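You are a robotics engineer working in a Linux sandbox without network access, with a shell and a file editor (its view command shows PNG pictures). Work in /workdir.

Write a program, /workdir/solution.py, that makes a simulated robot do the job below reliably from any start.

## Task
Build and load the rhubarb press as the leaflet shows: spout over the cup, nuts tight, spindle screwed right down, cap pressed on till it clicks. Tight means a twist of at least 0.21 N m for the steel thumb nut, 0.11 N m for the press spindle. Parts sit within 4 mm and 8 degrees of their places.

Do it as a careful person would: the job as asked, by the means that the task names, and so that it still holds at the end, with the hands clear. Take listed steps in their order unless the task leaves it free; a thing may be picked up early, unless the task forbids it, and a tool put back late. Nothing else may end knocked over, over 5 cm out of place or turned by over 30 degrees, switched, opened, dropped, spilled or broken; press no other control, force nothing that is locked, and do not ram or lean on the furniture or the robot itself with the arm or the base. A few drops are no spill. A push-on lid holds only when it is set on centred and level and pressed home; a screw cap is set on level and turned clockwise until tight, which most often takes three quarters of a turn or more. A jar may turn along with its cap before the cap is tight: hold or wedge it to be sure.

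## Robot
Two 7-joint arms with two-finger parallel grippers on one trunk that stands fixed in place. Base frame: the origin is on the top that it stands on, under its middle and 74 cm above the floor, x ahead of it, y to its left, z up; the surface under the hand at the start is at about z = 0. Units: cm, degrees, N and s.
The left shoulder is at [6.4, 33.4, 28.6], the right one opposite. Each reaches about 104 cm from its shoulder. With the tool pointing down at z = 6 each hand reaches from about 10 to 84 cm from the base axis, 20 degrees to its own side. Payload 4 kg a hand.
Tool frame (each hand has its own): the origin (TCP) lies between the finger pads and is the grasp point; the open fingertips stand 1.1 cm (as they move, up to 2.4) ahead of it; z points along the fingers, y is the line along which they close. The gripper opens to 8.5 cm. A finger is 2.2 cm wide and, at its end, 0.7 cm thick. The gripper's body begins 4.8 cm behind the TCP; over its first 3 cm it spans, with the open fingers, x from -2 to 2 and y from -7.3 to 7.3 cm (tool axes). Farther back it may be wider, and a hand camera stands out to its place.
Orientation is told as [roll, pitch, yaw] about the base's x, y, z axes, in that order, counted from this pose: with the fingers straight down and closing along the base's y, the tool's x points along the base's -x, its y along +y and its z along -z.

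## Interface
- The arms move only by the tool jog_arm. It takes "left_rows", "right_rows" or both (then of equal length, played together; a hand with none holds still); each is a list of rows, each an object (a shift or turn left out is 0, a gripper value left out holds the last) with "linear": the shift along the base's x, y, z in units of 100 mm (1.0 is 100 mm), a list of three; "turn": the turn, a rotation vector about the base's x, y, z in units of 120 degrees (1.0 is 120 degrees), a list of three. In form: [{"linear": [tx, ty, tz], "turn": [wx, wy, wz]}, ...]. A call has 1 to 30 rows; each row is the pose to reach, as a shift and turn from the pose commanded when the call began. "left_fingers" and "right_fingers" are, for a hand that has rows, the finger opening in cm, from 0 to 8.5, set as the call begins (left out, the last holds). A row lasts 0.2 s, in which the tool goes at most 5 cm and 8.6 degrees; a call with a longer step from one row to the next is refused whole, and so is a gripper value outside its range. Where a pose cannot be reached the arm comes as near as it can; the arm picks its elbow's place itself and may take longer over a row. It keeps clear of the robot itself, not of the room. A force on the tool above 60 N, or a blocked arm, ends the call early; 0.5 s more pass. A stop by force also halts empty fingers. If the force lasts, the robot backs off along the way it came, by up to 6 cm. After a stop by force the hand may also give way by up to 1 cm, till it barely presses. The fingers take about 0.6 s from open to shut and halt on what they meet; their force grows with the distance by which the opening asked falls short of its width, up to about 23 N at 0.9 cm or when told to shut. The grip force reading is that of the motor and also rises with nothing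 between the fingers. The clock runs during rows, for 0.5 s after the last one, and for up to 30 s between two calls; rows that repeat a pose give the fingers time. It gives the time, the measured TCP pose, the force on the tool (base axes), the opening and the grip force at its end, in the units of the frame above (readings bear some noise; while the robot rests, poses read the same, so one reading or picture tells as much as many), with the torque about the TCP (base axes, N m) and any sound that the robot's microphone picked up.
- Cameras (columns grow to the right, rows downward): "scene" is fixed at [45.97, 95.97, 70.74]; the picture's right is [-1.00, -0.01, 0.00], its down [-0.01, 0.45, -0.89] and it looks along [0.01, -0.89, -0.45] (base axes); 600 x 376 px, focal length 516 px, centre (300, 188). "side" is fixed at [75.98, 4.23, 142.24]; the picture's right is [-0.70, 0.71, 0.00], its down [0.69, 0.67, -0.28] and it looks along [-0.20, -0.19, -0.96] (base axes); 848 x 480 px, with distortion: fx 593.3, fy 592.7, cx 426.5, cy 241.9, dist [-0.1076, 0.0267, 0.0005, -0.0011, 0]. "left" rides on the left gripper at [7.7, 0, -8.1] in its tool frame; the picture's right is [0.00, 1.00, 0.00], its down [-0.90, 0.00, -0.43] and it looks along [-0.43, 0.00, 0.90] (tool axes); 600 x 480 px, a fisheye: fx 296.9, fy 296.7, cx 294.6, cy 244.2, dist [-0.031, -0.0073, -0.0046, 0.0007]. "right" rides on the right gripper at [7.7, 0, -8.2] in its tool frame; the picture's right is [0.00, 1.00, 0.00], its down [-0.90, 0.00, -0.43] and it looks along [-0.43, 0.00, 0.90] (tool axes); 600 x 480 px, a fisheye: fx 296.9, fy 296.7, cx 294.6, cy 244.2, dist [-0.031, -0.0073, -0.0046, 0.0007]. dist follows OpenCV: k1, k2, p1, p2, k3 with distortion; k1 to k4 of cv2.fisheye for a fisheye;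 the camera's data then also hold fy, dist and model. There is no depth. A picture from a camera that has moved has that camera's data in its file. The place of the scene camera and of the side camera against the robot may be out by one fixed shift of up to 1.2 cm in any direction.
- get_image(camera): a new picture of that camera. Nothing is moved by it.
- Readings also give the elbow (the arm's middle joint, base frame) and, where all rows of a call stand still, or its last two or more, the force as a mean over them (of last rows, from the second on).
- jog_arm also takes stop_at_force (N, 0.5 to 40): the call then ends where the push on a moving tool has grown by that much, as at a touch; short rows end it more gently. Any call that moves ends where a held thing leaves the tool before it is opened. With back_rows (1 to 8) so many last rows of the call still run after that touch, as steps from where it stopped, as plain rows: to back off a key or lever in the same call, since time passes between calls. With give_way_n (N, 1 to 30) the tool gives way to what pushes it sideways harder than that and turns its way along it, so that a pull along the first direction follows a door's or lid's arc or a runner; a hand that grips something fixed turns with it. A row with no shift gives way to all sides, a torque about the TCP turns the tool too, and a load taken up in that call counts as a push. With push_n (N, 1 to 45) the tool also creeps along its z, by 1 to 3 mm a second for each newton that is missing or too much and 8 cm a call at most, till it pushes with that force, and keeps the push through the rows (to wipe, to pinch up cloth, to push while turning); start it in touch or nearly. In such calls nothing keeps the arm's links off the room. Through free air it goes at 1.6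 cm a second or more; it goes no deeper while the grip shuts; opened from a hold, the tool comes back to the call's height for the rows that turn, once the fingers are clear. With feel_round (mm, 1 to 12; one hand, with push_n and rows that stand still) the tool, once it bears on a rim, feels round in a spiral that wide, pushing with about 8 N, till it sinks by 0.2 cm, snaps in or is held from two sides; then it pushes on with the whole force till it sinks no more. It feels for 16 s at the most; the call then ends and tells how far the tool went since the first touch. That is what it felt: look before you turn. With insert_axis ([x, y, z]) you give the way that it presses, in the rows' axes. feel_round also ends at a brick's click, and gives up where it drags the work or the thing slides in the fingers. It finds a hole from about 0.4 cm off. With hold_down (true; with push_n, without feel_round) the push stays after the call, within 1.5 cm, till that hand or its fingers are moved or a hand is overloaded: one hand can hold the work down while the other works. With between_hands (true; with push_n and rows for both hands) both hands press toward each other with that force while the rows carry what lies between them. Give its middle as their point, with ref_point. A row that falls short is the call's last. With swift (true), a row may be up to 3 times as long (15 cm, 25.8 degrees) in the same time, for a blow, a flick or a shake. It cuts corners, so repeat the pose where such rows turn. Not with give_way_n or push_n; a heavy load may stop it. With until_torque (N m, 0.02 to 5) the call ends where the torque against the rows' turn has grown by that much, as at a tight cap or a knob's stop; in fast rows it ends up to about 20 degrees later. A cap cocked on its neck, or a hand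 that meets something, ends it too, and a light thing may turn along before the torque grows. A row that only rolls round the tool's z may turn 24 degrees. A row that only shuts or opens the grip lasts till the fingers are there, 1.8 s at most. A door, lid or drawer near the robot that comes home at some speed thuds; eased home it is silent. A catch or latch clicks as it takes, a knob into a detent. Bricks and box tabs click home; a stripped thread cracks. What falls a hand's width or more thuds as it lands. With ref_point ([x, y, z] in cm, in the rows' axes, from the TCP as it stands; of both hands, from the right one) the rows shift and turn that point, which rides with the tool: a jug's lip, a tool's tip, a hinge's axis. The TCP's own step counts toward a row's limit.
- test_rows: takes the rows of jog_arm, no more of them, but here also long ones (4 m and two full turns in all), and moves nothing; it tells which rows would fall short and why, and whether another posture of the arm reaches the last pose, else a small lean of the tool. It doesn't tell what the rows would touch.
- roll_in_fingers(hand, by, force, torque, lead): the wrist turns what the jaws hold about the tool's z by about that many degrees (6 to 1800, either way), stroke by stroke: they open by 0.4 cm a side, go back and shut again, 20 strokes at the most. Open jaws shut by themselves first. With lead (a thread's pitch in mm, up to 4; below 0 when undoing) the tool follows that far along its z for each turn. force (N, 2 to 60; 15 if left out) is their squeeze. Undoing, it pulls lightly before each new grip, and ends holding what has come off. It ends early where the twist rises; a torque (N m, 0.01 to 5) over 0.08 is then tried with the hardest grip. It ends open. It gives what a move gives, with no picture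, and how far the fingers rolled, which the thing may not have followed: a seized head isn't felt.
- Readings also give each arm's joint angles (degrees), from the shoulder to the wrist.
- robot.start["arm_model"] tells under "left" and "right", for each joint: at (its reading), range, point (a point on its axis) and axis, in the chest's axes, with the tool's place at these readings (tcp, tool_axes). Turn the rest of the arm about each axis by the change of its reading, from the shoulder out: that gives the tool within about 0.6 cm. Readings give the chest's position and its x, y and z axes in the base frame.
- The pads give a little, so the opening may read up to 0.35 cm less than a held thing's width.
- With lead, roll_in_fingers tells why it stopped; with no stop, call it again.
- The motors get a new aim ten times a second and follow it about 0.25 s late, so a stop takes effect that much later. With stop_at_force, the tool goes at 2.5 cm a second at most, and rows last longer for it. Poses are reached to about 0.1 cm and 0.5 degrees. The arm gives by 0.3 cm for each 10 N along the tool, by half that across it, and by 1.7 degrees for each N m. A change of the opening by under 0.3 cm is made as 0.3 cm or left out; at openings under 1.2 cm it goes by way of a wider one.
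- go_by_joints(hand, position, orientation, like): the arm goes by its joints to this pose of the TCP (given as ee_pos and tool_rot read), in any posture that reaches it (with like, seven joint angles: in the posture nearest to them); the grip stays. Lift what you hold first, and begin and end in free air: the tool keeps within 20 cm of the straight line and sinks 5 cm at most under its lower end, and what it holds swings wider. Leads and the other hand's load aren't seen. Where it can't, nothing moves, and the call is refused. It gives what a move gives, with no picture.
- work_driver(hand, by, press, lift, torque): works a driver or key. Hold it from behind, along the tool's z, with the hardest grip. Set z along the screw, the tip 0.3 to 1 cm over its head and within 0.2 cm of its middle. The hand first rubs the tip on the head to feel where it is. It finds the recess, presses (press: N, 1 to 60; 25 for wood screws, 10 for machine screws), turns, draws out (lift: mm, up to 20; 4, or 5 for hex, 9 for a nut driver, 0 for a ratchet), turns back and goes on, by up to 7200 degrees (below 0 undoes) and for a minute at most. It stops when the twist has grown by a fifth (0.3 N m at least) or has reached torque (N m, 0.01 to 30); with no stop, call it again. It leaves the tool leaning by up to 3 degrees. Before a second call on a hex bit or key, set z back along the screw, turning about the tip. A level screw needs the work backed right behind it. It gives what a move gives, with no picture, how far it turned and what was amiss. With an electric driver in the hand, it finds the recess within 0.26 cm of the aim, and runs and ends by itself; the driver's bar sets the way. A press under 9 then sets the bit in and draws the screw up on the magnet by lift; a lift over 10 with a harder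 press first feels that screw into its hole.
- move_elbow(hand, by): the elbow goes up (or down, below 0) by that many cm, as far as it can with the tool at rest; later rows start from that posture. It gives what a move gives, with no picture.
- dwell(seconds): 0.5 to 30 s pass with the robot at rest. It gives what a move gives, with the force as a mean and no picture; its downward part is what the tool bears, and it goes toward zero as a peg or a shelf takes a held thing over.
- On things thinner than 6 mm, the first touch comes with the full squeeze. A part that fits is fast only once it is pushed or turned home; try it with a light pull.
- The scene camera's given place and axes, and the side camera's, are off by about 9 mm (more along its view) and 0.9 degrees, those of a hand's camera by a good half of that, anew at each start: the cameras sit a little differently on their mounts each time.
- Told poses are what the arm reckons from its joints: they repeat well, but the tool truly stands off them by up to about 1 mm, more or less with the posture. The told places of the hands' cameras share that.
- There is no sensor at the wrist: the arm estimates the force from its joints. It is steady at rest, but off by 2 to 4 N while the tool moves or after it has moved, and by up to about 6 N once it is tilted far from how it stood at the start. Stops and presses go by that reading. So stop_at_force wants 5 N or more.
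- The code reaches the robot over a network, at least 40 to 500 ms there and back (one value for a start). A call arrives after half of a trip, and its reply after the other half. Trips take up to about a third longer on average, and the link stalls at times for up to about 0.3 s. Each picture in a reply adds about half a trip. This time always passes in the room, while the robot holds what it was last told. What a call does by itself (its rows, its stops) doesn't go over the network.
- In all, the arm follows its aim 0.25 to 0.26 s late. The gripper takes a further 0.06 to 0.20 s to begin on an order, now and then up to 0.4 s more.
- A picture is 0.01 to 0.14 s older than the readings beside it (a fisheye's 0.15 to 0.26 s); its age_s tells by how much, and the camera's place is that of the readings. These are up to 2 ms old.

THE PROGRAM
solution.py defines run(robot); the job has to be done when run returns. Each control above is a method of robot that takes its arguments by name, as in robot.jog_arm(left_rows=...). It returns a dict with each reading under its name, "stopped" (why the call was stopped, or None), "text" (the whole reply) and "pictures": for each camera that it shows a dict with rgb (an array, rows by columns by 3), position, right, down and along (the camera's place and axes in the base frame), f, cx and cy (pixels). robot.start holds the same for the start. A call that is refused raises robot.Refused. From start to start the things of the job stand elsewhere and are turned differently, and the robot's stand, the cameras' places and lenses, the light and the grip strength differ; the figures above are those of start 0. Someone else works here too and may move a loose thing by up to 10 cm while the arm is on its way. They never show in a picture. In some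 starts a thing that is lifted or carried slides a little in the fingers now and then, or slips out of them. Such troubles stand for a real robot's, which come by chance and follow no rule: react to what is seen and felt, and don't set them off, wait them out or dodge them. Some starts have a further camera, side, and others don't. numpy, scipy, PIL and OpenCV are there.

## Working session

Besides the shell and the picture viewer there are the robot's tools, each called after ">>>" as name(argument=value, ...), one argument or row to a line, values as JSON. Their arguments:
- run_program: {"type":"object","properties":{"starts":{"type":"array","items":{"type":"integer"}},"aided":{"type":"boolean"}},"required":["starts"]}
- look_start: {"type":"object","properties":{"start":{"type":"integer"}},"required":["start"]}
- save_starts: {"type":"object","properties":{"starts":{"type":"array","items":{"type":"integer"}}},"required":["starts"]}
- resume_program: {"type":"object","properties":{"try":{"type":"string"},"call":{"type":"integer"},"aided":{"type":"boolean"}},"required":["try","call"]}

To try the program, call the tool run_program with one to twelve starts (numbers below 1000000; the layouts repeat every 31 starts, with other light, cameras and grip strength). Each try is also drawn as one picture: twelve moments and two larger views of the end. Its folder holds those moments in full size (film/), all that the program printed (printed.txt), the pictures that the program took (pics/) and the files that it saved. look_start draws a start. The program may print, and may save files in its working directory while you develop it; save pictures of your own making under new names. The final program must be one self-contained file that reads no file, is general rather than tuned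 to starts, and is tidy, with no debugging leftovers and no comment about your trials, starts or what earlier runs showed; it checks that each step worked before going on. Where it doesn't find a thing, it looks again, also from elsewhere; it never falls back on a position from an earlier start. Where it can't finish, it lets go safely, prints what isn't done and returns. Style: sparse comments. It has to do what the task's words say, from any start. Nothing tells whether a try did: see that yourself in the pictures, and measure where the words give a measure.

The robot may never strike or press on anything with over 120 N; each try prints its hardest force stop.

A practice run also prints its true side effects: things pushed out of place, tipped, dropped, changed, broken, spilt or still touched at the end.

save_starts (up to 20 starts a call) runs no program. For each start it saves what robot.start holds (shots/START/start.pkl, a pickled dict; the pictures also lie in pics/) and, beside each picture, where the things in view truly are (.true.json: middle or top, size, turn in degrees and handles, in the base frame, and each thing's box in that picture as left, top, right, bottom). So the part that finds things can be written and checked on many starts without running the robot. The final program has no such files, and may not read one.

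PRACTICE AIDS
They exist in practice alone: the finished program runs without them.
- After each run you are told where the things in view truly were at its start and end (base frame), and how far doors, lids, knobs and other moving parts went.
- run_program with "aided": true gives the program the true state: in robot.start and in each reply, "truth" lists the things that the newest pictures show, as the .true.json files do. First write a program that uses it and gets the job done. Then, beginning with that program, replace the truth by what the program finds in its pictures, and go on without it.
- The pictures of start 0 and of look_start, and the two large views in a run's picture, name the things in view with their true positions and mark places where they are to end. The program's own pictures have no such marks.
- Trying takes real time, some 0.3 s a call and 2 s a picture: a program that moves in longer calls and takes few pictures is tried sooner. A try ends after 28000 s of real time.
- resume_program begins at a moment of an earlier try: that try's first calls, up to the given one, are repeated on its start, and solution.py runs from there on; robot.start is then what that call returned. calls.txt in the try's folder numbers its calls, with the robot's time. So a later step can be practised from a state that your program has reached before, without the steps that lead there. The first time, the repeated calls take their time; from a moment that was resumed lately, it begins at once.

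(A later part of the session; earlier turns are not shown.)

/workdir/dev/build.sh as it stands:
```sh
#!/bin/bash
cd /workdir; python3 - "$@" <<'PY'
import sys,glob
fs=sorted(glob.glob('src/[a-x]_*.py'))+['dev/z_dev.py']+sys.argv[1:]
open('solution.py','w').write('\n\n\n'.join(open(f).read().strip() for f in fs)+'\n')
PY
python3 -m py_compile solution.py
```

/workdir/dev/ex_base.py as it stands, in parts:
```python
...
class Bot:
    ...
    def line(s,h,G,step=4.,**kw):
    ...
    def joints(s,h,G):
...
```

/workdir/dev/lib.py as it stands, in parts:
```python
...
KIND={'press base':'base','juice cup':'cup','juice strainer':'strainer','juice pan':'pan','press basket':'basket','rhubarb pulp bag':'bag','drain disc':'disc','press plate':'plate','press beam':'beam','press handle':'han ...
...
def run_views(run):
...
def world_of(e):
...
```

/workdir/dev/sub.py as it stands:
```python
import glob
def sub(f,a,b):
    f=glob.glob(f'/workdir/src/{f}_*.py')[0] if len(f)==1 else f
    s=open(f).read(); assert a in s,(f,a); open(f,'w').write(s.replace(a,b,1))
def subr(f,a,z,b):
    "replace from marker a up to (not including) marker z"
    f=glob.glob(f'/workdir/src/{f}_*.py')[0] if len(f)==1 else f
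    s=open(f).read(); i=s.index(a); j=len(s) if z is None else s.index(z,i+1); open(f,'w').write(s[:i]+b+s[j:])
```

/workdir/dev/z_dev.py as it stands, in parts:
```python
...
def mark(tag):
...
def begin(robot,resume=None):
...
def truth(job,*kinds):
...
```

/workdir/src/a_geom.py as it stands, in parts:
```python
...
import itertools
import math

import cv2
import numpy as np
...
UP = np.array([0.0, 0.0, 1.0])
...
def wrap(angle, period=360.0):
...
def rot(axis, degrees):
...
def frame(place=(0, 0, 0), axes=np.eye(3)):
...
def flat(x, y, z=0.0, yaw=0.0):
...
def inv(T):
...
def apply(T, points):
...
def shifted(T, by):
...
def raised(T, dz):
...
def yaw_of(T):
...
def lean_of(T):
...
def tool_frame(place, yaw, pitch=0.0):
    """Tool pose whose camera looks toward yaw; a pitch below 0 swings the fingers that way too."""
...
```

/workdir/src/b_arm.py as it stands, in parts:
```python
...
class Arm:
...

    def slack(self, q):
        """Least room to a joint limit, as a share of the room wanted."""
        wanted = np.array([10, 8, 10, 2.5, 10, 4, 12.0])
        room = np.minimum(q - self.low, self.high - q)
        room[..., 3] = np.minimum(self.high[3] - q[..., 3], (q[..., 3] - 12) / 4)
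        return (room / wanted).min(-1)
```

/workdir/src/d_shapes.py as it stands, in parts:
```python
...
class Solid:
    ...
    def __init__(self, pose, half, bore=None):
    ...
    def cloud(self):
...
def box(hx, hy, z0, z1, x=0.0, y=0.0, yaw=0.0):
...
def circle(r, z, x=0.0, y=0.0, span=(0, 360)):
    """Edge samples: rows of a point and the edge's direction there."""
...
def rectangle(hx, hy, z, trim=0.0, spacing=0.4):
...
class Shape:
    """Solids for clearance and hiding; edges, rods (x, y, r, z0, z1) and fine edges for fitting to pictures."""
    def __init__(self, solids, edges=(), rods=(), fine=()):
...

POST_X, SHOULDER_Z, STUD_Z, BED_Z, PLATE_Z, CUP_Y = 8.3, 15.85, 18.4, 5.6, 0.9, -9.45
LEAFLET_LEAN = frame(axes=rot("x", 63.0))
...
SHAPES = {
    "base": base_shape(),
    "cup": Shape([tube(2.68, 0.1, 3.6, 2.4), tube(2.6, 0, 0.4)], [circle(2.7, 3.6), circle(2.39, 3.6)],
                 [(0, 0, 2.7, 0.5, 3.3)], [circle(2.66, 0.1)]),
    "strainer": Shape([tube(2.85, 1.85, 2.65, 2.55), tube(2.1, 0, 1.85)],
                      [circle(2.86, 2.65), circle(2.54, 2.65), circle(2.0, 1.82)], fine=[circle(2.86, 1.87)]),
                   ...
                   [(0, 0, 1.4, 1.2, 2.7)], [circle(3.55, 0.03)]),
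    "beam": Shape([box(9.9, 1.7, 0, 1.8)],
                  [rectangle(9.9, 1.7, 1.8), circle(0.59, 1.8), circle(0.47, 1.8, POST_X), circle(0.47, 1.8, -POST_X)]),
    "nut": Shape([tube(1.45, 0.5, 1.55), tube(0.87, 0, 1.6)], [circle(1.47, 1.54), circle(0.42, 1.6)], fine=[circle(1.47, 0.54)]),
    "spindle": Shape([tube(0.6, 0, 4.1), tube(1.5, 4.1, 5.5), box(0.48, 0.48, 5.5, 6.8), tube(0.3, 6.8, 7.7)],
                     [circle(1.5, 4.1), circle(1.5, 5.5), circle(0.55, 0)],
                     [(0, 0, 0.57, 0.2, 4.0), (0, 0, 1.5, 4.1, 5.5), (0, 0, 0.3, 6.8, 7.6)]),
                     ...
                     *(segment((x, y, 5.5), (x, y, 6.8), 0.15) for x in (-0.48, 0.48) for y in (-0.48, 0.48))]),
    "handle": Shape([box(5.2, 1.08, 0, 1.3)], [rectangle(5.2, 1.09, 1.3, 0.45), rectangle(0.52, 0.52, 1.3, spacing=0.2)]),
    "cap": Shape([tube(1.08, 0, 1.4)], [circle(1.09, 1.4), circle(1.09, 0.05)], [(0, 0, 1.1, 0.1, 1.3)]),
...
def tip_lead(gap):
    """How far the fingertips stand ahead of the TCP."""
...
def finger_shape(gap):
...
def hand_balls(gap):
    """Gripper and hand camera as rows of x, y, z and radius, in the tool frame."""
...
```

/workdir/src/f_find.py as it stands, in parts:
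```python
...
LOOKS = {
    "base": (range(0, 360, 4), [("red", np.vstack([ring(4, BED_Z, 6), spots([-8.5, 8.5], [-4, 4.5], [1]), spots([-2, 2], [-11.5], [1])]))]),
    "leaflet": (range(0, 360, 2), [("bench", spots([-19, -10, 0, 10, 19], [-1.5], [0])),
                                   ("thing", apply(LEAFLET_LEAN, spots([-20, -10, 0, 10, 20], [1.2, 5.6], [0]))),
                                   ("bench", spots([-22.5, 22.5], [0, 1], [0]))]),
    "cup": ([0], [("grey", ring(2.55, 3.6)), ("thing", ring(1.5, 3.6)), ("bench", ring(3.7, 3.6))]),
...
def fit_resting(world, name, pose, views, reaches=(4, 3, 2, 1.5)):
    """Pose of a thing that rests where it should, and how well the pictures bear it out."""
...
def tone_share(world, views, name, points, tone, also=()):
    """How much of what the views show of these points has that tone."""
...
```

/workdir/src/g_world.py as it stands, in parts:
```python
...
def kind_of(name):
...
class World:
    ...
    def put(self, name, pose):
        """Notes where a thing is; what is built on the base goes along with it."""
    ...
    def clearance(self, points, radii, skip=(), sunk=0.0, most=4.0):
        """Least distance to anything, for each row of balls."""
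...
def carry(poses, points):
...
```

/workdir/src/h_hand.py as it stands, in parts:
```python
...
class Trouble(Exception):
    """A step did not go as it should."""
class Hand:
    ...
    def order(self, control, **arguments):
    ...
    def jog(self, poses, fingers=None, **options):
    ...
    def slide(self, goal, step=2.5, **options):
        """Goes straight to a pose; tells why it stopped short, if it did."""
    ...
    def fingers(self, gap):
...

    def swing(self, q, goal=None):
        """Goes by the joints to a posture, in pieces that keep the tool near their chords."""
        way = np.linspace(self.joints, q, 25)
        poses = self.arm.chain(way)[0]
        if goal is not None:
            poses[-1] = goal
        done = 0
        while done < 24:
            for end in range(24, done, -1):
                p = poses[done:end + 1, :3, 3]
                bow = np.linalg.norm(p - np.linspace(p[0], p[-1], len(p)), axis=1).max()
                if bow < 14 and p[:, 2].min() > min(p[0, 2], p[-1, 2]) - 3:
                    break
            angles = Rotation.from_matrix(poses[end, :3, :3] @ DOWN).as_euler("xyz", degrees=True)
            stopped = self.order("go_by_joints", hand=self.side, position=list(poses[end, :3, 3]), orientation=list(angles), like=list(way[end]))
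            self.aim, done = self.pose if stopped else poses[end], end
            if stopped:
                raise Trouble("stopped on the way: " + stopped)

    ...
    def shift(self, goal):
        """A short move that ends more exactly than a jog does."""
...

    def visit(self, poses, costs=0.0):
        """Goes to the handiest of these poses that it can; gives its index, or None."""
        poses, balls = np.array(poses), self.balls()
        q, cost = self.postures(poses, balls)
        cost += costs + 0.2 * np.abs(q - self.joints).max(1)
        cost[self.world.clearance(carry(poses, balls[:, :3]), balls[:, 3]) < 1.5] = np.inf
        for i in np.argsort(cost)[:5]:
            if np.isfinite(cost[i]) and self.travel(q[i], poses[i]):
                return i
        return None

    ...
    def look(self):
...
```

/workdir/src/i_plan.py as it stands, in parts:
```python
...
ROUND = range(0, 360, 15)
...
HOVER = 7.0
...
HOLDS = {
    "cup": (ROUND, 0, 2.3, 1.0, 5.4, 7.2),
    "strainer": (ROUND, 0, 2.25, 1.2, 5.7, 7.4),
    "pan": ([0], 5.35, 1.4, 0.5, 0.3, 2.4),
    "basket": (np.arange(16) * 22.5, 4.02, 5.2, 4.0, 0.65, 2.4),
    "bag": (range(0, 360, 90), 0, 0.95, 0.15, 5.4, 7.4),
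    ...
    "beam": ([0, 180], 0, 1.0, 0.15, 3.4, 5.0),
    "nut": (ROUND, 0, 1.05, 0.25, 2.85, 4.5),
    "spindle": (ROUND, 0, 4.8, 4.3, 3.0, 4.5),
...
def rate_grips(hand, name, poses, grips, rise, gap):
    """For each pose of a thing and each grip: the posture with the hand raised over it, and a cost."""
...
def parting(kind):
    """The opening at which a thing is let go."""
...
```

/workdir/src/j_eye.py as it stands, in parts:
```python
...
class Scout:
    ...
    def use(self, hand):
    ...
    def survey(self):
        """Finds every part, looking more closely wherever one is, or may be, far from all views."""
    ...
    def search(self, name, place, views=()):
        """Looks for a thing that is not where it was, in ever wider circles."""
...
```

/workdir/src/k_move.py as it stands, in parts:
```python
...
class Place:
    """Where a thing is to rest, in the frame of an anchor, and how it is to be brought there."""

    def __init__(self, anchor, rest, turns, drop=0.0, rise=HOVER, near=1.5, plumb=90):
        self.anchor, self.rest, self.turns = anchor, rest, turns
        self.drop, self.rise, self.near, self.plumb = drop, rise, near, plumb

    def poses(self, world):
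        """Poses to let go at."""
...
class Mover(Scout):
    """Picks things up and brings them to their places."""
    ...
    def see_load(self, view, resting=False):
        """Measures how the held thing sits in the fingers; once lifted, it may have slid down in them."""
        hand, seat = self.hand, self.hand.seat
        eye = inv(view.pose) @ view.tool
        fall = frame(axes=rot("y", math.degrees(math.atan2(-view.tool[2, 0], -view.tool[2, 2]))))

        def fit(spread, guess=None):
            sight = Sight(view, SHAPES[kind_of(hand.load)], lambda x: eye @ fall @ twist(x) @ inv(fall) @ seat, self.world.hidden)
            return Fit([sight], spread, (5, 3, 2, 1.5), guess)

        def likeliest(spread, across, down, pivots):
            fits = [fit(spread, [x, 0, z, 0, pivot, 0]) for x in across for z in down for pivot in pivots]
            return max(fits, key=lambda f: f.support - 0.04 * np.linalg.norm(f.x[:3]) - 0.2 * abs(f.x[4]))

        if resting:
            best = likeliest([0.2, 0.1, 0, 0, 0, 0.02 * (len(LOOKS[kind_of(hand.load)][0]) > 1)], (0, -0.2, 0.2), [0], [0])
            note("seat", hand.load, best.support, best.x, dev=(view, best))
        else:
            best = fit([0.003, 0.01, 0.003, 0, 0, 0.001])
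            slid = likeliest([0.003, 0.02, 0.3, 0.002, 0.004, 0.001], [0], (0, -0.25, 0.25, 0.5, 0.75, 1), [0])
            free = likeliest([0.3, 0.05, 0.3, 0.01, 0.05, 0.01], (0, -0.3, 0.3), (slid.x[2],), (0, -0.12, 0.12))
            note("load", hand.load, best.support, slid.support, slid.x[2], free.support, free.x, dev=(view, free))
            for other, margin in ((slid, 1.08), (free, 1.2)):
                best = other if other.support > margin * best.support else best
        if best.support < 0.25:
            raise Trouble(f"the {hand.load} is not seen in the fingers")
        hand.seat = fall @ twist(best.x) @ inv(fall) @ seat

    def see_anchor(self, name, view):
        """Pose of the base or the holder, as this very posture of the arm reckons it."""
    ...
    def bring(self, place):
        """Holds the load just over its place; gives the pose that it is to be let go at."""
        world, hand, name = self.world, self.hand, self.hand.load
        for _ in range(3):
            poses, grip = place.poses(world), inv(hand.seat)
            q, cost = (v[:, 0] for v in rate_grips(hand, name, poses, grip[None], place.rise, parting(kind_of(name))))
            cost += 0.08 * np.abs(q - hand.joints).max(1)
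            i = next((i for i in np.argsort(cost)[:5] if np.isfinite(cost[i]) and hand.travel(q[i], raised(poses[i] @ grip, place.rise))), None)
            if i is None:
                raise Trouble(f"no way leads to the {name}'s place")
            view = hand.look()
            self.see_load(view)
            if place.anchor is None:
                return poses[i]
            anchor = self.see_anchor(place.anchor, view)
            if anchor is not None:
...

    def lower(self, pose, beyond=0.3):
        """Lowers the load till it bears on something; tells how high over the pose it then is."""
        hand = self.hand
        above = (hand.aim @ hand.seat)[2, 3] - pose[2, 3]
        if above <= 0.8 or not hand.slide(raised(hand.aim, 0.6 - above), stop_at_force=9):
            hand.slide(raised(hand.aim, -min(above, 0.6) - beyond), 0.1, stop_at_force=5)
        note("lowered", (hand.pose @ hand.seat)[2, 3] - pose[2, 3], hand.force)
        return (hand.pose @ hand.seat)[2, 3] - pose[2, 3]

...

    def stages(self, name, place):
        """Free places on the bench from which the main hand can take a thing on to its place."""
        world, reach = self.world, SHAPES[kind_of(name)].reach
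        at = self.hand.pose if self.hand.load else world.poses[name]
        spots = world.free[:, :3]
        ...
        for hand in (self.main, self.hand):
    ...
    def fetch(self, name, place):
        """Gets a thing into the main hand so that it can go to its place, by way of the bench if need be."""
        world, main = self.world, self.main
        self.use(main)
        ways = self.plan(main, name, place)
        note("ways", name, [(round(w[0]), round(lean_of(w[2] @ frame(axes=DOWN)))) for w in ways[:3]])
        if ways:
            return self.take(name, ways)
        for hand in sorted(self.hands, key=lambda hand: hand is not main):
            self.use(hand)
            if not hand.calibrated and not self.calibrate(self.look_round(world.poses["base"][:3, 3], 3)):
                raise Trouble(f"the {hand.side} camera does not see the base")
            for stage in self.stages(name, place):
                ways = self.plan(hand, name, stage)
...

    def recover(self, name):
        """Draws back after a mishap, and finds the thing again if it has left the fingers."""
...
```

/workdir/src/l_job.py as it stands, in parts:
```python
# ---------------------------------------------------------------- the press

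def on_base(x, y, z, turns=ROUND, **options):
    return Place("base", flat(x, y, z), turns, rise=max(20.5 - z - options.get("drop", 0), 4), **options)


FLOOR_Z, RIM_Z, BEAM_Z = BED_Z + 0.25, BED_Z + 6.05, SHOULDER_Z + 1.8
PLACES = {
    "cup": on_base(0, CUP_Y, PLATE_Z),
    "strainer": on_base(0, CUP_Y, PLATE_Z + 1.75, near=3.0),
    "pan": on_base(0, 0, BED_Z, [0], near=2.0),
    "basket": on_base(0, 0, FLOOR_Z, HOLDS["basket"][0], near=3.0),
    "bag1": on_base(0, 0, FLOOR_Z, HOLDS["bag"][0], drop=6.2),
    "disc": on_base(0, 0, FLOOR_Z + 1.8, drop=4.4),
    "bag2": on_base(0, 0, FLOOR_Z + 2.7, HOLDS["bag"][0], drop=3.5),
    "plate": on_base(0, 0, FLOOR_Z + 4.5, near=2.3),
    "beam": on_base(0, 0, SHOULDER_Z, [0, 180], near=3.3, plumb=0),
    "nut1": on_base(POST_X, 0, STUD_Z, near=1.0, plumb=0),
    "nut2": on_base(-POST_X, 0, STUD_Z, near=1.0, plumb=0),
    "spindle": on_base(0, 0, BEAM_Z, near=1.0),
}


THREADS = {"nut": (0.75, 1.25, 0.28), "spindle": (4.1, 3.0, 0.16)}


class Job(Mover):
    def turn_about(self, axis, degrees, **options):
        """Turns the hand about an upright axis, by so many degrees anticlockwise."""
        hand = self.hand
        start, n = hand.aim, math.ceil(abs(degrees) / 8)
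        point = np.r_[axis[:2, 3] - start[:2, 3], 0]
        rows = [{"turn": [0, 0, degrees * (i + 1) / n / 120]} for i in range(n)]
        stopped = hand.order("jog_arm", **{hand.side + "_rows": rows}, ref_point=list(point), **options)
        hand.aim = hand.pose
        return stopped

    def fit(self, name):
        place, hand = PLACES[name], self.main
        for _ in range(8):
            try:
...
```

View /workdir/pics/m1.png

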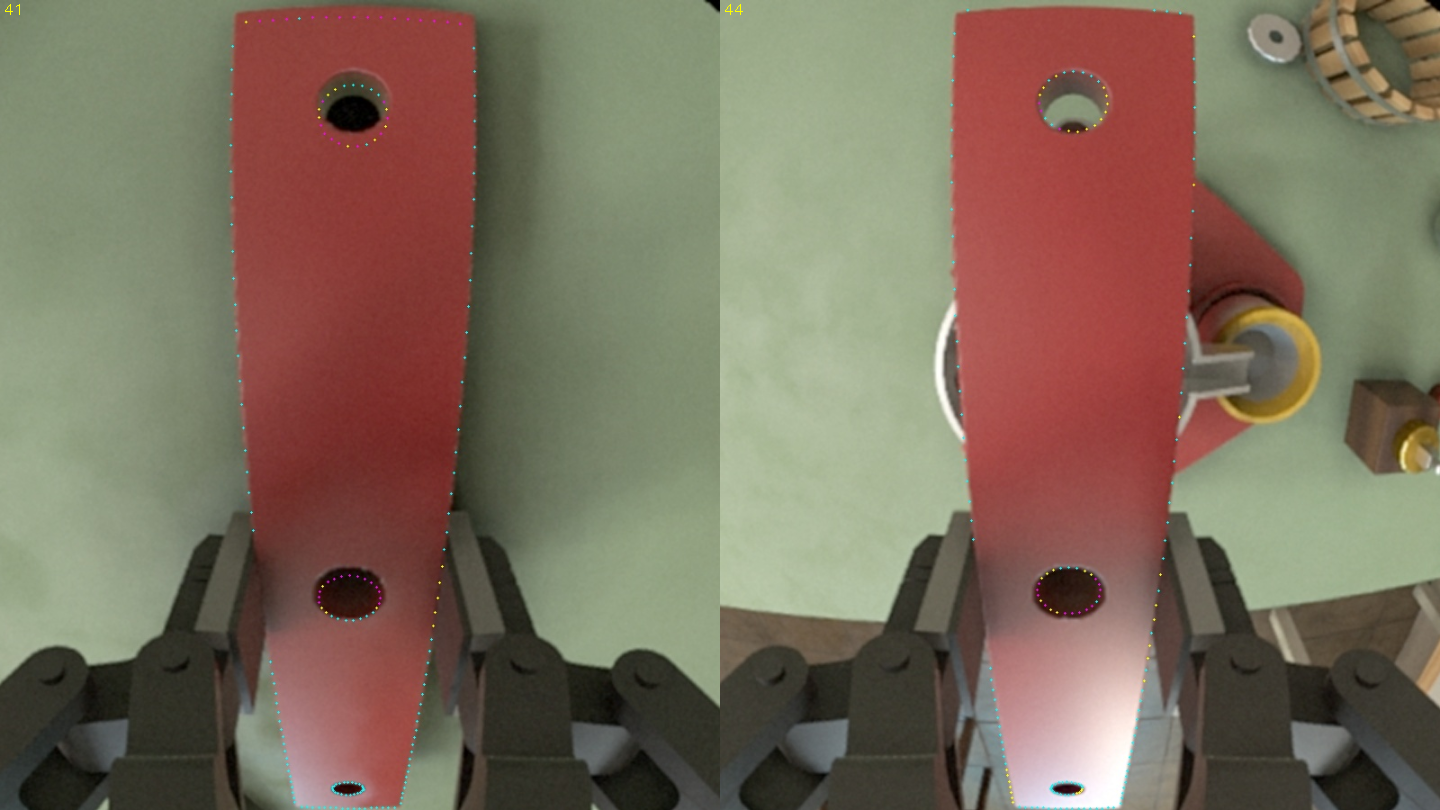

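```bash
cd /workdir && python3 - <<'E'
import sys; sys.path.insert(0,'dev')
from sub import *
sub('d','''circle(0.59, 1.8), circle(0.47, 1.8, POST_X), circle(0.47, 1.8, -POST_X)]''','''circle(0.65, 1.8), circle(0.51, 1.8, POST_X), circle(0.51, 1.8, -POST_X)]''')
sub('d','''[circle(1.5, 4.1), circle(1.5, 5.5), circle(0.55, 0)],''','''[circle(1.49, 4.15), circle(1.49, 5.45), circle(0.5, 0.05)],''')
E
cat > dev/replay.py <<'E'
exec(open('/workdir/dev/lib.py').read())
import types
kinds=sys.argv[1].split(','); runs=sys.argv[2:]
LOG=[]
def note(*a,dev=None): LOG.append(a)
for run in runs:
    V,L=run_views(run); h=types.SimpleNamespace(load=None,seat=None); job=Mover.__new__(Mover); job.hand=h; out=''
    for i,(v,e) in enumerate(zip(V,L)):
        if not e['load'] or (kinds!=['all'] and kind_of(e['load']) not in kinds):
            h.load=None
            if out: print(out); out=''
            continue
        job.world=world_of(e); first=h.load is None; k=kind_of(e['load'])
        if first: h.load,h.seat=e['load'],e['seat']; out=f'{run[:3]}_{run[9:]} p{i} {k}:'; n=0
        n+=1
        if n>3: continue
        try: job.see_load(v,resting=first)
        except Trouble as t: out+=' LOST'
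        T=e['tool']@h.seat; c=apply(T,SHAPES[k].middle if k!='pan' else [0,-1.35,1.1])
        t=min((t for t in e['truth'] if KIND.get(t['name'])==k),key=lambda t:np.linalg.norm(t['centre']-c),default=None)
        if t:
            d=rot('z',yaw_of(e['tool'])).T@(np.array(t['centre'])-c)
            s=LOG[-1]; sup=f'{s[2]:.2f}' if first else '/'.join(f'{x:.2f}'[1:] for x in (s[2],s[3],s[5]))
            out+=f" [{d[0]*10:.1f} {d[1]*10:.1f} {d[2]*10:.1f}|{lean_of(T)-t['tilt']:.0f} {sup}]"
    if out: print(out)
E
python3 dev/replay.py all 016_start0 019_start4 019_start14 023_start14 018_start0 2>&1 | cut -c1-150
```

```text
016_0 p12 cup: [0.4 0.2 0.0|0 0.67] [0.8 0.2 -0.4|0 .60/.65/.66] [0.1 0.6 0.2|0 .46/.57/.65]
016_0 p18 strainer: [0.1 0.5 -0.2|0 0.75] [0.0 0.2 -0.4|0 .60/.77/.79] [0.7 0.3 0.2|0 .28/.62/.74]
016_0 p24 pan: [0.2 0.1 -0.0|0 0.78] [0.0 -0.8 0.5|0 .58/.76/.79] [-0.2 -0.1 -0.2|-1 .66/.69/.79]
016_0 p30 basket: [0.8 0.1 -0.0|0 0.61] [0.3 0.0 0.4|0 .55/.63/.65] [0.4 -0.4 0.2|-1 .34/.41/.62]
016_0 p36 bag: [0.8 -0.6 0.0|0 0.50] [0.9 -0.4 -0.3|0 .45/.45/.52] [1.3 -0.4 0.7|-0 .50/.53/.57]
016_0 p42 disc: [0.3 -0.7 0.5|0 0.72] [0.2 -0.2 -0.1|0 .58/.72/.72]
019_4 p13 cup: [1.8 -0.4 -0.0|0 0.61] [1.0 0.7 -0.8|0 .47/.50/.68] [0.4 0.3 -0.2|0 .50/.67/.67]
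019_4 p19 strainer: [0.9 0.2 -0.3|0 0.69] [0.3 -0.3 -1.2|-1 .24/.72/.81] [0.4 -0.8 -0.8|-1 .66/.80/.82]
019_4 p24 pan: [0.1 0.6 -0.0|0 0.68] [0.1 -0.2 -0.5|0 .42/.54/.75] [1.0 0.0 -0.2|0 .64/.66/.78]
019_4 p29 basket: [0.3 -0.4 -0.0|0 0.66] [-0.6 -0.5 -0.5|0 .43/.44/.69] [-0.5 -0.7 -1.0|0 .64/.66/.69]
019_4 p35 bag: [0.4 -0.1 0.0|-1 0.59] [0.1 -1.1 -1.2|-1 .30/.47/.55] [-0.3 -1.6 -1.7|-1 .44/.49/.54]
019_4 p40 disc: [0.4 0.3 0.5|0 0.70] [0.1 -0.3 -1.8|-1 .22/.60/.72] [0.2 -0.4 -1.5|-1 .60/.65/.73]
019_4 p45 bag: [0.9 0.3 1.0|-1 0.47] [-1.3 -0.7 -1.0|3 .40/.48/.58] [0.8 -0.6 -0.7|-1 .48/.47/.59]
019_4 p50 plate: [0.4 0.8 -0.0|0 0.68] [0.5 0.1 1.0|0 .37/.59/.70] [1.5 -0.3 0.8|0 .59/.62/.69]
019_4 p55 beam: [11.5 0.7 0.0|0 0.40]
019_4 p58 beam: [0.3 0.4 0.0|0 0.76] [1.1 -0.1 0.3|0 .50/.63/.72]
019_4 p61 beam: [0.9 0.5 0.0|0 0.70] [0.5 -0.2 0.1|0 .10/.41/.71] [0.2 -0.7 0.3|0 .62/.64/.68]
019_14 p13 cup: [0.0 0.2 0.0|0 0.40] [-0.2 -0.8 -0.5|0 .40/.57/.58] [0.4 -0.8 -1.2|0 .35/.45/.58]
019_14 p18 strainer: [0.2 -0.5 0.7|-1 0.52] [0.6 0.2 -0.2|-0 .28/.64/.79] [0.2 -0.6 -0.9|-1 .42/.77/.81]
019_14 p23 pan: [0.9 0.2 0.0|0 0.64] [-0.3 0.3 0.4|-1 .27/.30/.71] [-0.5 0.1 -0.4|-1 .66/.70/.83]
019_14 p28 basket: [-0.7 -0.8 0.0|0 0.57] [-0.7 -0.7 -0.5|0 .27/.29/.50] [0.0 -0.0 -0.5|0 .33/.47/.57]
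019_14 p33 bag: [0.2 -0.5 -0.0|0 0.47] [0.1 -1.0 -0.1|2 .30/.42/.54] [-0.1 -0.5 0.3|-1 .30/.43/.59]
019_14 p38 disc: [1.7 -0.4 0.5|0 0.65] [1.1 -0.2 0.3|0 .61/.66/.74] [1.3 0.0 -0.1|0 .48/.69/.73]
019_14 p43 bag: [2.2 -0.3 -0.0|-1 0.54] [-0.9 -0.1 0.2|4 .26/.43/.58] [-1.3 -0.2 -0.3|-5 .40/.52/.59]
019_14 p48 plate: [-0.2 -0.1 0.0|0 0.67] [-0.0 0.3 -0.2|0 .29/.52/.72] [-0.4 -0.5 0.0|0 .31/.48/.72]
019_14 p53 beam: [3.0 0.1 -0.0|0 0.64] [-0.2 0.0 -0.4|1 .31/.56/.68] [-0.5 -0.0 -0.1|1 .61/.67/.71]
023_14 p1 nut: [1.0 -0.3 -0.0|0 0.59] [-0.5 -0.2 -0.8|1 .39/.39/.65] [-0.1 -0.4 -0.3|-1 .56/.60/.65]
023_14 p13 spindle: [-0.3 0.4 -0.5|0 0.49] [1.1 -0.5 0.9|1 .36/.42/.56] [1.2 -0.6 0.7|1 .54/.56/.58]
018_0 p1 nut: [1.5 0.3 -0.0|0 0.66] [1.6 0.5 0.1|0 .57/.63/.70] [1.5 0.0 0.5|-0 .42/.62/.73]
018_0 p11 spindle: [1.3 -0.4 -0.2|2 0.48] [1.2 -0.6 -0.2|2 .33/.45/.54]
018_0 p14 spindle: [-0.7 0.1 -0.5|9 0.49] [1.1 0.4 -2.0|3 .36/.41/.57]
018_0 p17 spindle: [-0.7 -0.2 -0.5|9 0.42] [-1.3 -0.1 -0.3|8 .32/.34/.34]
018_0 p20 spindle: [-0.7 -0.6 -0.2|2 0.38] [-0.6 -0.7 -1.4|2 .17/.20/.32]
018_0 p23 spindle: [0.6 -0.4 -0.1|1 0.52]
```

```bash
cd /workdir && python3 - <<'E'
import sys; sys.path.insert(0,'dev')
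from sub import *
subr('k','''        if resting:
            best = likeliest(''','''        if best.support < 0.25:''','''        if resting:
            best = likeliest([0.2, 0.1, 0.03, 0.003, 0.003, 0.02 * (len(LOOKS[kind_of(hand.load)][0]) > 1)], (0, -0.15, 0.15, -0.3, 0.3), [0], [0])
            note("seat", hand.load, best.support, best.x, dev=(view, best))
        else:
            best = likeliest([0.02, 0.05, 0.3, 0.004, 0.005, 0.004], [0], (0, -0.25, 0.25, 0.5, 0.75, 1), [0])
            free = likeliest([0.3, 0.05, 0.3, 0.01, 0.05, 0.01], (0, -0.3, 0.3), (best.x[2],), (0, -0.12, 0.12))
            note("load", hand.load, best.support, best.x[2], free.support, free.support > 1.3 * best.support and free.x, dev=(view, best))
            best = free if free.support > 1.3 * best.support else best
''')
E
sed -i "s/for x in (s\[2\],s\[3\],s\[5\]))/for x in (s[2],s[4]))/; s/^            s=LOG\[-1\]/            ALL.append(np.r_[d,lean_of(T)-t['tilt']]); s=LOG[-1]/; s/^LOG=\[\]/LOG=[]; ALL=[]/" dev/replay.py; echo "A=np.abs(ALL); print('median',np.median(A,0)*10,'90%',np.percentile(A,90,0)*10)" >> dev/replay.py
python3 dev/replay.py all 016_start0 019_start4 019_start14 023_start14 2>&1 | cut -c1-150 | grep -E "beam|bag|spindle|nut|disc|median|LOST"
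```

```text
016_0 p36 bag: [0.7 -0.5 -0.0|0 0.50] [0.8 -0.4 -0.3|0 .45/.52] [1.2 -0.5 0.5|-0 .53/.57]
016_0 p42 disc: [0.4 -0.7 0.6|0 0.73] [0.3 -0.3 0.0|0 .72/.72]
019_4 p35 bag: [0.4 -0.1 -0.0|-1 0.60] [0.1 -0.8 -1.0|-1 .51/.56] [-0.3 -1.4 -1.6|-1 .48/.54]
019_4 p40 disc: [0.4 0.3 0.6|0 0.70] [0.3 -0.1 -1.6|-1 .66/.72] [0.5 -0.5 -1.1|-1 .70/.73]
019_4 p45 bag: [0.9 0.3 1.0|-1 0.48] [0.2 -0.6 -1.0|-1 .50/.58] [0.7 -0.7 -0.9|-0 .57/.57]
019_4 p55 beam: [11.9 0.7 -0.1|0 0.43]
019_4 p58 beam: [0.2 0.4 -0.1|0 0.76] [0.9 -0.0 0.4|0 .68/.72]
019_4 p61 beam: [0.9 0.6 0.1|0 0.71] [1.1 -0.1 0.2|0 .58/.71] [0.6 -0.6 0.2|0 .57/.68]
019_14 p33 bag: [0.2 -0.5 -0.0|0 0.50] [0.0 -0.9 -0.9|0 .46/.55] [-0.6 -0.6 -1.2|0 .48/.58]
019_14 p38 disc: [1.2 -0.4 0.1|0 0.74] [0.6 -0.2 -0.1|0 .72/.74] [0.6 -0.0 -0.6|0 .72/.73]
019_14 p43 bag: [2.1 -0.4 -0.1|-1 0.57] [2.2 0.1 0.9|-1 .46/.57] [1.7 -0.3 0.5|-0 .57/.59]
019_14 p53 beam: [1.1 0.1 -0.3|0 0.75] [0.8 0.0 -0.3|0 .60/.69] [0.2 -0.0 -0.3|0 .65/.71]
023_14 p1 nut: [0.9 -0.3 -0.1|0 0.60] [-0.4 -0.2 -0.7|1 .42/.63] [-0.0 -0.6 -0.2|-1 .64/.65]
023_14 p13 spindle: [-0.2 0.4 -0.5|0 0.49] [-0.3 -0.7 0.0|0 .52/.56] [-0.2 -0.8 -0.1|-0 .54/.61]
median [0.42 0.38 0.34 1.78] 90% [1.2  0.83 0.96 9.01]
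```

```bash
cd /workdir && python3 - <<'E'
import sys; sys.path.insert(0,'dev')
from sub import *
sub('d','''[rectangle(9.9, 1.7, 1.8), circle(0.65, 1.8), circle(0.51, 1.8, POST_X), circle(0.51, 1.8, -POST_X)]),''','''[rectangle(9.9, 1.7, 1.8, spacing=0.7)],
                  fine=[circle(0.65, 1.8), circle(0.51, 1.8, POST_X), circle(0.51, 1.8, -POST_X)]),''')
sub('d','''Shape([box(9.9, 1.7, 0, 1.8)],
                  [rect''','''Shape([box(9.9, 1.7, 0, 1.8)], [rect''')
sub('d','rectangle(5.2, 1.09, 1.3, 0.45)','rectangle(5.2, 1.09, 1.3, 0.45, 0.55)')
sub('i','''"nut": (ROUND, 0, 1.05, 0.25, 2.85, 4.5)''','''"nut": (ROUND, 0, 1.05, 0.4, 2.85, 4.5)''')
sub('k','''    def __init__(self, anchor, rest, turns, drop=0.0, rise=HOVER, near=1.5, plumb=90):
        self.anchor, self.rest, self.turns = anchor, rest, turns
        self.drop, self.rise, self.near, self.plumb = drop, rise, near, plumb
''','''    def __init__(self, anchor, rest, turns, drop=0.0, rise=HOVER, near=1.5, plumb=90, snug=False, roll=0):
        self.anchor, self.rest, self.turns = anchor, rest, turns
        self.drop, self.rise, self.near, self.plumb, self.snug, self.roll = drop, rise, near, plumb, snug, roll
''')
sub('k','''            cost += 0.08 * np.abs(q - hand.joints).max(1)
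            i = next(''','''            cost += 0.08 * np.abs(q - hand.joints).max(1) + hand.arm.cramped(q, place.roll)
            i = next(''')
sub('b','''    def slack(self, q):''','''    def cramped(self, q, roll):
        """By how much the wrist lacks the room to roll so far either way."""
        return np.maximum(roll - np.minimum(q[..., 6] - self.low[6], self.high[6] - q[..., 6]), 0)

    def slack(self, q):''')
sub('h','''    def visit(self, poses, costs=0.0):''','''    def visit(self, poses, costs=0.0, roll=0):''')
sub('h','''        cost += costs + 0.2 * np.abs(q - self.joints).max(1)''','''        cost += costs + 0.2 * np.abs(q - self.joints).max(1) + self.arm.cramped(q, roll)''')
sub('h','''    def swing(self, q, goal=None):''','''    def press(self, force, **options):
        """Pushes straight down."""
        return self.jog([self.aim] * 5, push_n=force, insert_axis=[0, 0, -1], **options)

    def turn_about(self, point, degrees, force):
        """Turns anticlockwise about the upright through a point, pushing down the while."""
        n = math.ceil(abs(degrees) / 6)
        rows = [{"turn": [0, 0, degrees * (i + 1) / n / 120]} for i in range(n)]
        self.order("jog_arm", **{self.side + "_rows": rows}, ref_point=[*(point - self.aim[:3, 3])[:2], 0], push_n=force, insert_axis=[0, 0, -1])
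        self.aim = self.pose

    def heard(self, sound):
        return any(line.startswith("heard") and sound in line for line in self.reply["text"].splitlines())

    def swing(self, q, goal=None):''')
subr('k','    def lower(self','    def stages(','''    def height(self, pose):
        return (self.hand.pose @ self.hand.seat)[2, 3] - pose[2, 3]

    def lower(self, pose):
        """Lowers the load till it bears on something; tells how high over the pose it then is."""
        hand, above = self.hand, self.height(pose)
        if above <= 0.8 or not hand.slide(raised(hand.aim, 0.6 - above), 0.25, stop_at_force=8):
            hand.slide(raised(hand.aim, -min(above, 0.6) - 0.45), 0.1, stop_at_force=5)
        note("lowered", self.height(pose), hand.force)
        return self.height(pose)

    def settle(self, pose, place):
        """Brings the load home from just over its place, feeling about for a snug fit."""
        hand = self.hand
        for wiggle in (0, 7, -14, 0) if place.snug else ():
            if self.lower(pose) < 0.4:
                return
            if wiggle and len(place.turns) == 4:
                hand.turn_about(pose[:3, 3], wiggle, 5)
            else:
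                hand.press(8, feel_round=3)
        if self.lower(pose) > 0.4:
            raise Trouble(f"the {hand.load} stands {self.height(pose):.1f} cm too high")

    def release(self, pose, rise=HOVER):
        """Lets the load go, to rest at a pose, and draws back."""
        hand, name = self.hand, self.hand.load
        hand.load = None
        hand.fingers(parting(kind_of(name)))
        self.world.poses[name] = pose
        hand.slide(raised(hand.aim, rise))

    def set_down(self, place):
        hand = self.hand
        pose = self.bring(place)
        if place.drop:  # the fingers don't fit into the basket: they stop just over its rim
            tips = apply(hand.aim, finger_shape(round(hand.gap, 2)).cloud)[:, 2].min()
            if hand.slide(raised(hand.aim, RIM_Z + 0.25 - tips), 0.25, stop_at_force=6):
                raise Trouble(f"the {hand.load} met the basket")
        else:
            self.settle(pose, place)
        self.release(raised(pose, -place.drop))

''')
sub('k','''        world, main = self.world, self.main
        self.use(main)
        ways''','''        world, main = self.world, self.main
        if self.hand.load is not None:
            grip = inv(self.hand.seat)[None]
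            for stage in self.stages(name, place):
                if np.isfinite(rate_grips(self.hand, name, stage.poses(world), grip, HOVER, parting(kind_of(name)))[1]).any():
                    self.set_down(stage)
                    break
            else:
                return
        self.use(main)
        ways''')
subr('k','    def recover(',None,'')
sub('d','''POST_X, SHOULDER_Z, STUD_Z, BED_Z, PLATE_Z, CUP_Y = 8.3, 15.85, 18.4, 5.6, 0.9, -9.45''','''POST_X, CUP_Y = 8.3, -9.45
PLATE_Z, BED_Z, FLOOR_Z, RIM_Z, SHOULDER_Z, BEAM_Z, STUD_Z = 0.9, 5.6, 6.0, 11.8, 15.85, 17.65, 18.4''')
open('src/l_job.py','w').write('''# ---------------------------------------------------------------- the press

def on_base(x, y, z, turns=ROUND, top=20.5, **options):
    return Place("base", flat(x, y, z), turns, rise=max(top - z - options.get("drop", 0), 4), **options)


QUARTERS = range(0, 360, 90)

# In the leaflet's order; nuts and spindle are placed where their threads begin.
PLACES = {
    "cup": on_base(0, CUP_Y, 1.0),
    "strainer": on_base(0, CUP_Y, 2.8, near=3.0),
    "pan": on_base(0, 0, BED_Z, [0], near=2.0),
    "basket": on_base(0, 0, FLOOR_Z, HOLDS["basket"][0], near=3.0),
    "bag1": on_base(0, 0, FLOOR_Z, QUARTERS, drop=6.0),
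    "disc": on_base(0, 0, FLOOR_Z + 1.8, drop=4.3),
    "bag2": on_base(0, 0, FLOOR_Z + 2.7, QUARTERS, drop=3.3),
    "plate": on_base(0, 0, FLOOR_Z + 4.5, near=2.2, snug=True),
    "beam": on_base(0, 0, SHOULDER_Z, [0, 180], near=3.3, plumb=0, snug=True),
    "nut1": on_base(POST_X, 0, STUD_Z, near=1.0, plumb=0, roll=110),
    "nut2": on_base(-POST_X, 0, STUD_Z, near=1.0, plumb=0, roll=110),
    "spindle": on_base(0, 0, BEAM_Z - 3.1, top=21.5, near=4.0, snug=True),
    "handle": on_base(0, 0, BEAM_Z + 1.4, QUARTERS, top=24.5, near=3.0, plumb=0, snug=True, roll=30),
    "cap": on_base(0, 0, BEAM_Z + 2.7, top=24.5, near=1.8, plumb=0),
}

# How far a part screws down, its lead in mm, and the twist to give it.
THREADS = {"nut": (0.75, 1.25, 0.3), "spindle": (1.0, 3.0, 0.18)}


class Job(Mover):
    """The steps of the leaflet."""

    def come_down(self, name, height, gap, roll=0):
        """Hovers upright over a built part; gives the tool pose that has the fingertips at a height over its foot."""
        world, hand = self.world, self.hand
        pose, rise = world.poses[name], max(24.5 - world.poses[name][2, 3] - height, 5)
        tools = np.array([tool_frame(pose[:3, 3] + UP * (height + tip_lead(gap)), yaw) for yaw in ROUND])
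        balls = hand_balls(gap)
        room = np.min([world.clearance(carry(tools, balls[:, :3]) + UP * dz, balls[:, 3], [name]) for dz in range(0, 12, 2)], 0)
        hand.fingers(gap)
        i = hand.visit([raised(tool, rise) for tool in tools], np.where(room > 0.05, 30 * np.maximum(1 - room, 0), np.inf), roll)
        anchor = None if i is None else self.see_anchor("base", hand.look())
        if anchor is None:
            raise Trouble(f"the hand does not get over the {name}")
        tool = anchor @ inv(world.poses["base"]) @ tools[i]
        hand.shift(raised(tool, rise))
        return tool

    def inspect(self, name):
        """Whether a look from above finds a part on the press; notes where it lies."""
        world, hand, kind = self.world, self.hand, kind_of(name)
        pose = world.poses[name]
        ways = [(tool_frame((0, 0, 0), yaw, pitch), z) for yaw in ROUND for pitch in (0, 15) for z in (33, 37)]
        tools = [shifted(T, np.r_[pose[:2, 3], z] - (T @ hand.camera @ hand.mount)[:3, 3]) for T, z in ways]
        if hand.visit(tools, np.array([z for _, z in ways])) is None:
            raise Trouble(f"no view of the {name} is to be had")
        view = hand.look()
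        self.locate_base(view)
        pose = world.poses[name]
        starts = [shifted(pose, (*d, 0)) for d in ((0, 0), (0.6, 0), (-0.6, 0), (0, 0.6), (0, -0.6))]
        seen, fit = max((fit_resting(world, name, start, [view], (5, 3, 2, 1.5)) for start in starts), key=lambda f: f[1].support)
        tone, patch = LOOKS[kind][1][0]
        share = 1 if kind == "spindle" else tone_share(world, [view], name, apply(seen, patch), tone)
        note("inspect", name, fit.support, share, (inv(world.poses["base"]) @ seen)[:2, 3], wrap(yaw_of(seen) - yaw_of(pose)), dev=(view, fit))
        if fit.support < 0.3 or share < 0.15:
            return False
        world.poses[name] = seen
        return True

    def locate_base(self, view):
        anchor = self.see_anchor("base", view)
        if anchor is None:
            raise Trouble("the base is not seen well")
        self.world.put("base", flat(*anchor[:2, 3], 0, yaw_of(anchor)))

    def misfit(self, name):
        """The shift and the turn that would put a part right."""
        pose, goals = self.world.poses[name], PLACES[name].poses(self.world)
        turn = min((wrap(yaw_of(goal) - yaw_of(pose)) for goal in goals), key=abs)
        return (goals[0] - pose)[:3, 3] * [1, 1, 0], turn if len(goals) <= 4 else 0.0

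    def nudge(self, name):
        """Drags what lies in the basket to its middle with the shut fingertips."""
        world, hand = self.world, self.hand
        (shift, turn), pose = self.misfit(name), world.poses[name]
        tool = self.come_down(name, SHAPES[kind_of(name)].cloud[:, 2].max(), 0.0, 30)
        if hand.slide(raised(tool, 0.5), stop_at_force=10):
            raise Trouble(f"the fingers met something on the way down to the {name}")
        hand.slide(raised(tool, -0.4), 0.1, stop_at_force=5)
        hand.slide(frame(hand.aim[:3, 3] + shift, rot("z", turn) @ hand.aim[:3, :3]), 0.1, push_n=6, insert_axis=[0, 0, -1])
        hand.slide(raised(hand.aim, RIM_Z + 9 - hand.aim[2, 3]))
        world.poses[name] = frame(pose[:3, 3] + shift, rot("z", turn) @ pose[:3, :3])

    def start_nut(self, place):
        """Turns the held nut onto its stud till a light pull no longer lifts it."""
        hand, name = self.hand, self.hand.load
        pose = self.bring(place)
        if abs(self.lower(pose)) > 0.3:
            raise Trouble(f"the {name} does not meet its stud")
        hand.turn_about(pose[:3, 3], -80, 4)
        resting = hand.aim
        if not hand.slide(raised(resting, 0.8), 0.1, stop_at_force=7):
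            raise Trouble(f"the thread of the {name} has not caught")
        hand.slide(resting, 0.1)
        self.release(raised(pose, -0.05), 5)

    def screw(self, name):
        """Screws a part down till it is tight."""
        world, hand, kind = self.world, self.hand, kind_of(name)
        travel, lead, torque = THREADS[kind]
        home = PLACES[name].rest[2, 3] - travel
        _, _, _, lowest, width, _ = HOLDS[kind]
        tool = self.come_down(name, lowest + 0.1, width + 0.9, 110)
        if hand.slide(tool, stop_at_force=9):
            raise Trouble(f"the fingers met something on the way down to the {name}")
        for _ in range(10):
            hand.order("roll_in_fingers", hand=hand.side, by=720, lead=lead, torque=torque)
            note({k: v for k, v in hand.reply.items() if "roll" in k or "why" in k or k == "stopped"})
            rolled = float(re.search(r"fingers rolled: (-?[\\d.]+)", hand.reply["text"]).group(1))
            tight = "torque asked" in hand.reply["text"]
            sunk = min(rolled / 3600 * lead, world.poses[name][2, 3] - home)
            world.poses[name], tool = raised(world.poses[name], -sunk), raised(tool, -sunk)
            note("rolled", rolled, tight, world.poses[name][2, 3] - home, hand.pose[2, 3] - tool[2, 3], hand.joints[6])
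            hand.shift(tool)
            if tight and rolled < 90:
                break
        else:
            raise Trouble(f"the {name} does not get tight")
        return tool
''')
sub('a','import math\n','import math\nimport re\n')
E
cat > dev/ex1.py <<'E'
def fit(job,name):
    place=PLACES[name]; W=job.world
    for k in range(4):
        try:
            if job.hand.load is None: job.fetch(name,place)
            job.start_nut(place) if 'nut' in name else job.set_down(place)
            break
        except Trouble as t: note('TROUBLE',t); job.hand.slide(raised(job.hand.aim,3))
    W.built.append(name)
    if kind_of(name) in THREADS: mark('set'); job.screw(name); job.hand.slide(raised(job.hand.aim,6))
    job.inspect(name); truth(job,kind_of(name)); mark(name)
@guarded
def run(robot):
    job=begin(robot); job.survey(); mark('survey'); truth(job,'base')
    for name in list(PLACES)[:12]: fit(job,name)
E
dev/build.sh dev/ex1.py
```

```text
(no output)
```

>>> run_program(
  starts=[14],
  aided=true,
)

```text
start 14: the program ran to its end; ended at 1243 s after 347 calls; force stops 0; side effects: none; picture: runs/025_start14/film.png
truly, at the start (base frame, cm): press base middle [41.0, 46.3, 9.2], turned -48.0 degrees; juice cup middle [16.4, 40.0, 1.8], turned 34.0 degrees; juice strainer middle [25.7, 54.6, 1.3], turned -90.0 degrees; juice pan middle [49.0, 65.4, 1.1], turned -143.0 degrees; press basket middle [55.7, 79.2, 2.9], turned -94.0 degrees; rhubarb pulp bag middle [81.1, 58.8, 0.9], turned 171.0 degrees; drain disc middle [66.6, 73.4, 0.5], turned 156.0 degrees; rhubarb pulp bag middle [58.0, 52.1, 0.9], turned 111.0 degrees; press plate middle [69.9, 49.7, 1.4], turned -48.0 degrees; press beam middle [24.8, 8.8, 0.9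], turned -60.0 degrees; press handle middle [23.0, 22.6, 0.7], turned -42.0 degrees; steel thumb nut middle [31.5, 26.6, 0.8], turned 85.0 degrees; steel thumb nut middle [47.3, 28.6, 0.8], turned -33.0 degrees; press spindle middle [25.8, 38.6, 4.2], turned -136.0 degrees; spindle cap middle [22.5, 34.1, 0.9], turned -80.0 degrees; rhubarb press leaflet middle [62.7, 16.0, 13.3], turned -148.0 degrees
truly, at the end (base frame, cm): press base middle [41.0, 46.3, 9.2], turned -48.0 degrees; juice cup middle [36.5, 42.5, 2.8], turned -76.0 degrees; juice strainer middle [36.5, 42.4, 4.1], turned -94.0 degrees; juice pan middle [42.7, 47.8, 6.7], turned -48.0 degrees; press basket middle [43.6, 48.5, 8.9], turned -138.0 degrees; rhubarb pulp bag middle [43.3, 49.0, 9.6], turned 131.0 degrees; drain disc middle [43.5, 48.6, 8.2], turned 134.0 degrees; rhubarb pulp bag middle [43.5, 48.7, 6.9], turned 131.0 degrees; press plate middle [43.7, 48.7, 11.9], turned -36.0 degrees; press beam middle [43.6, 48.6, 16.7], turned -48.0 degrees; press handle middle [23.0, 22.6, 0.7], turned -42.0 degrees; steel thumb nut middle [38.1, 54.8, 18.4], turned 117.0 degrees; steel thumb nut middle [49.1, 42.4, 18.4], turned 14.0 degrees; press spindle middle [43.6, 48.6, 17.4], turned -152.0 degrees; spindle cap middle [22.5, 34.1, 0.9], turned -80.0 degrees; spindle holder middle [25.8, 38.6, 2.3], turned -136.0 degrees
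```

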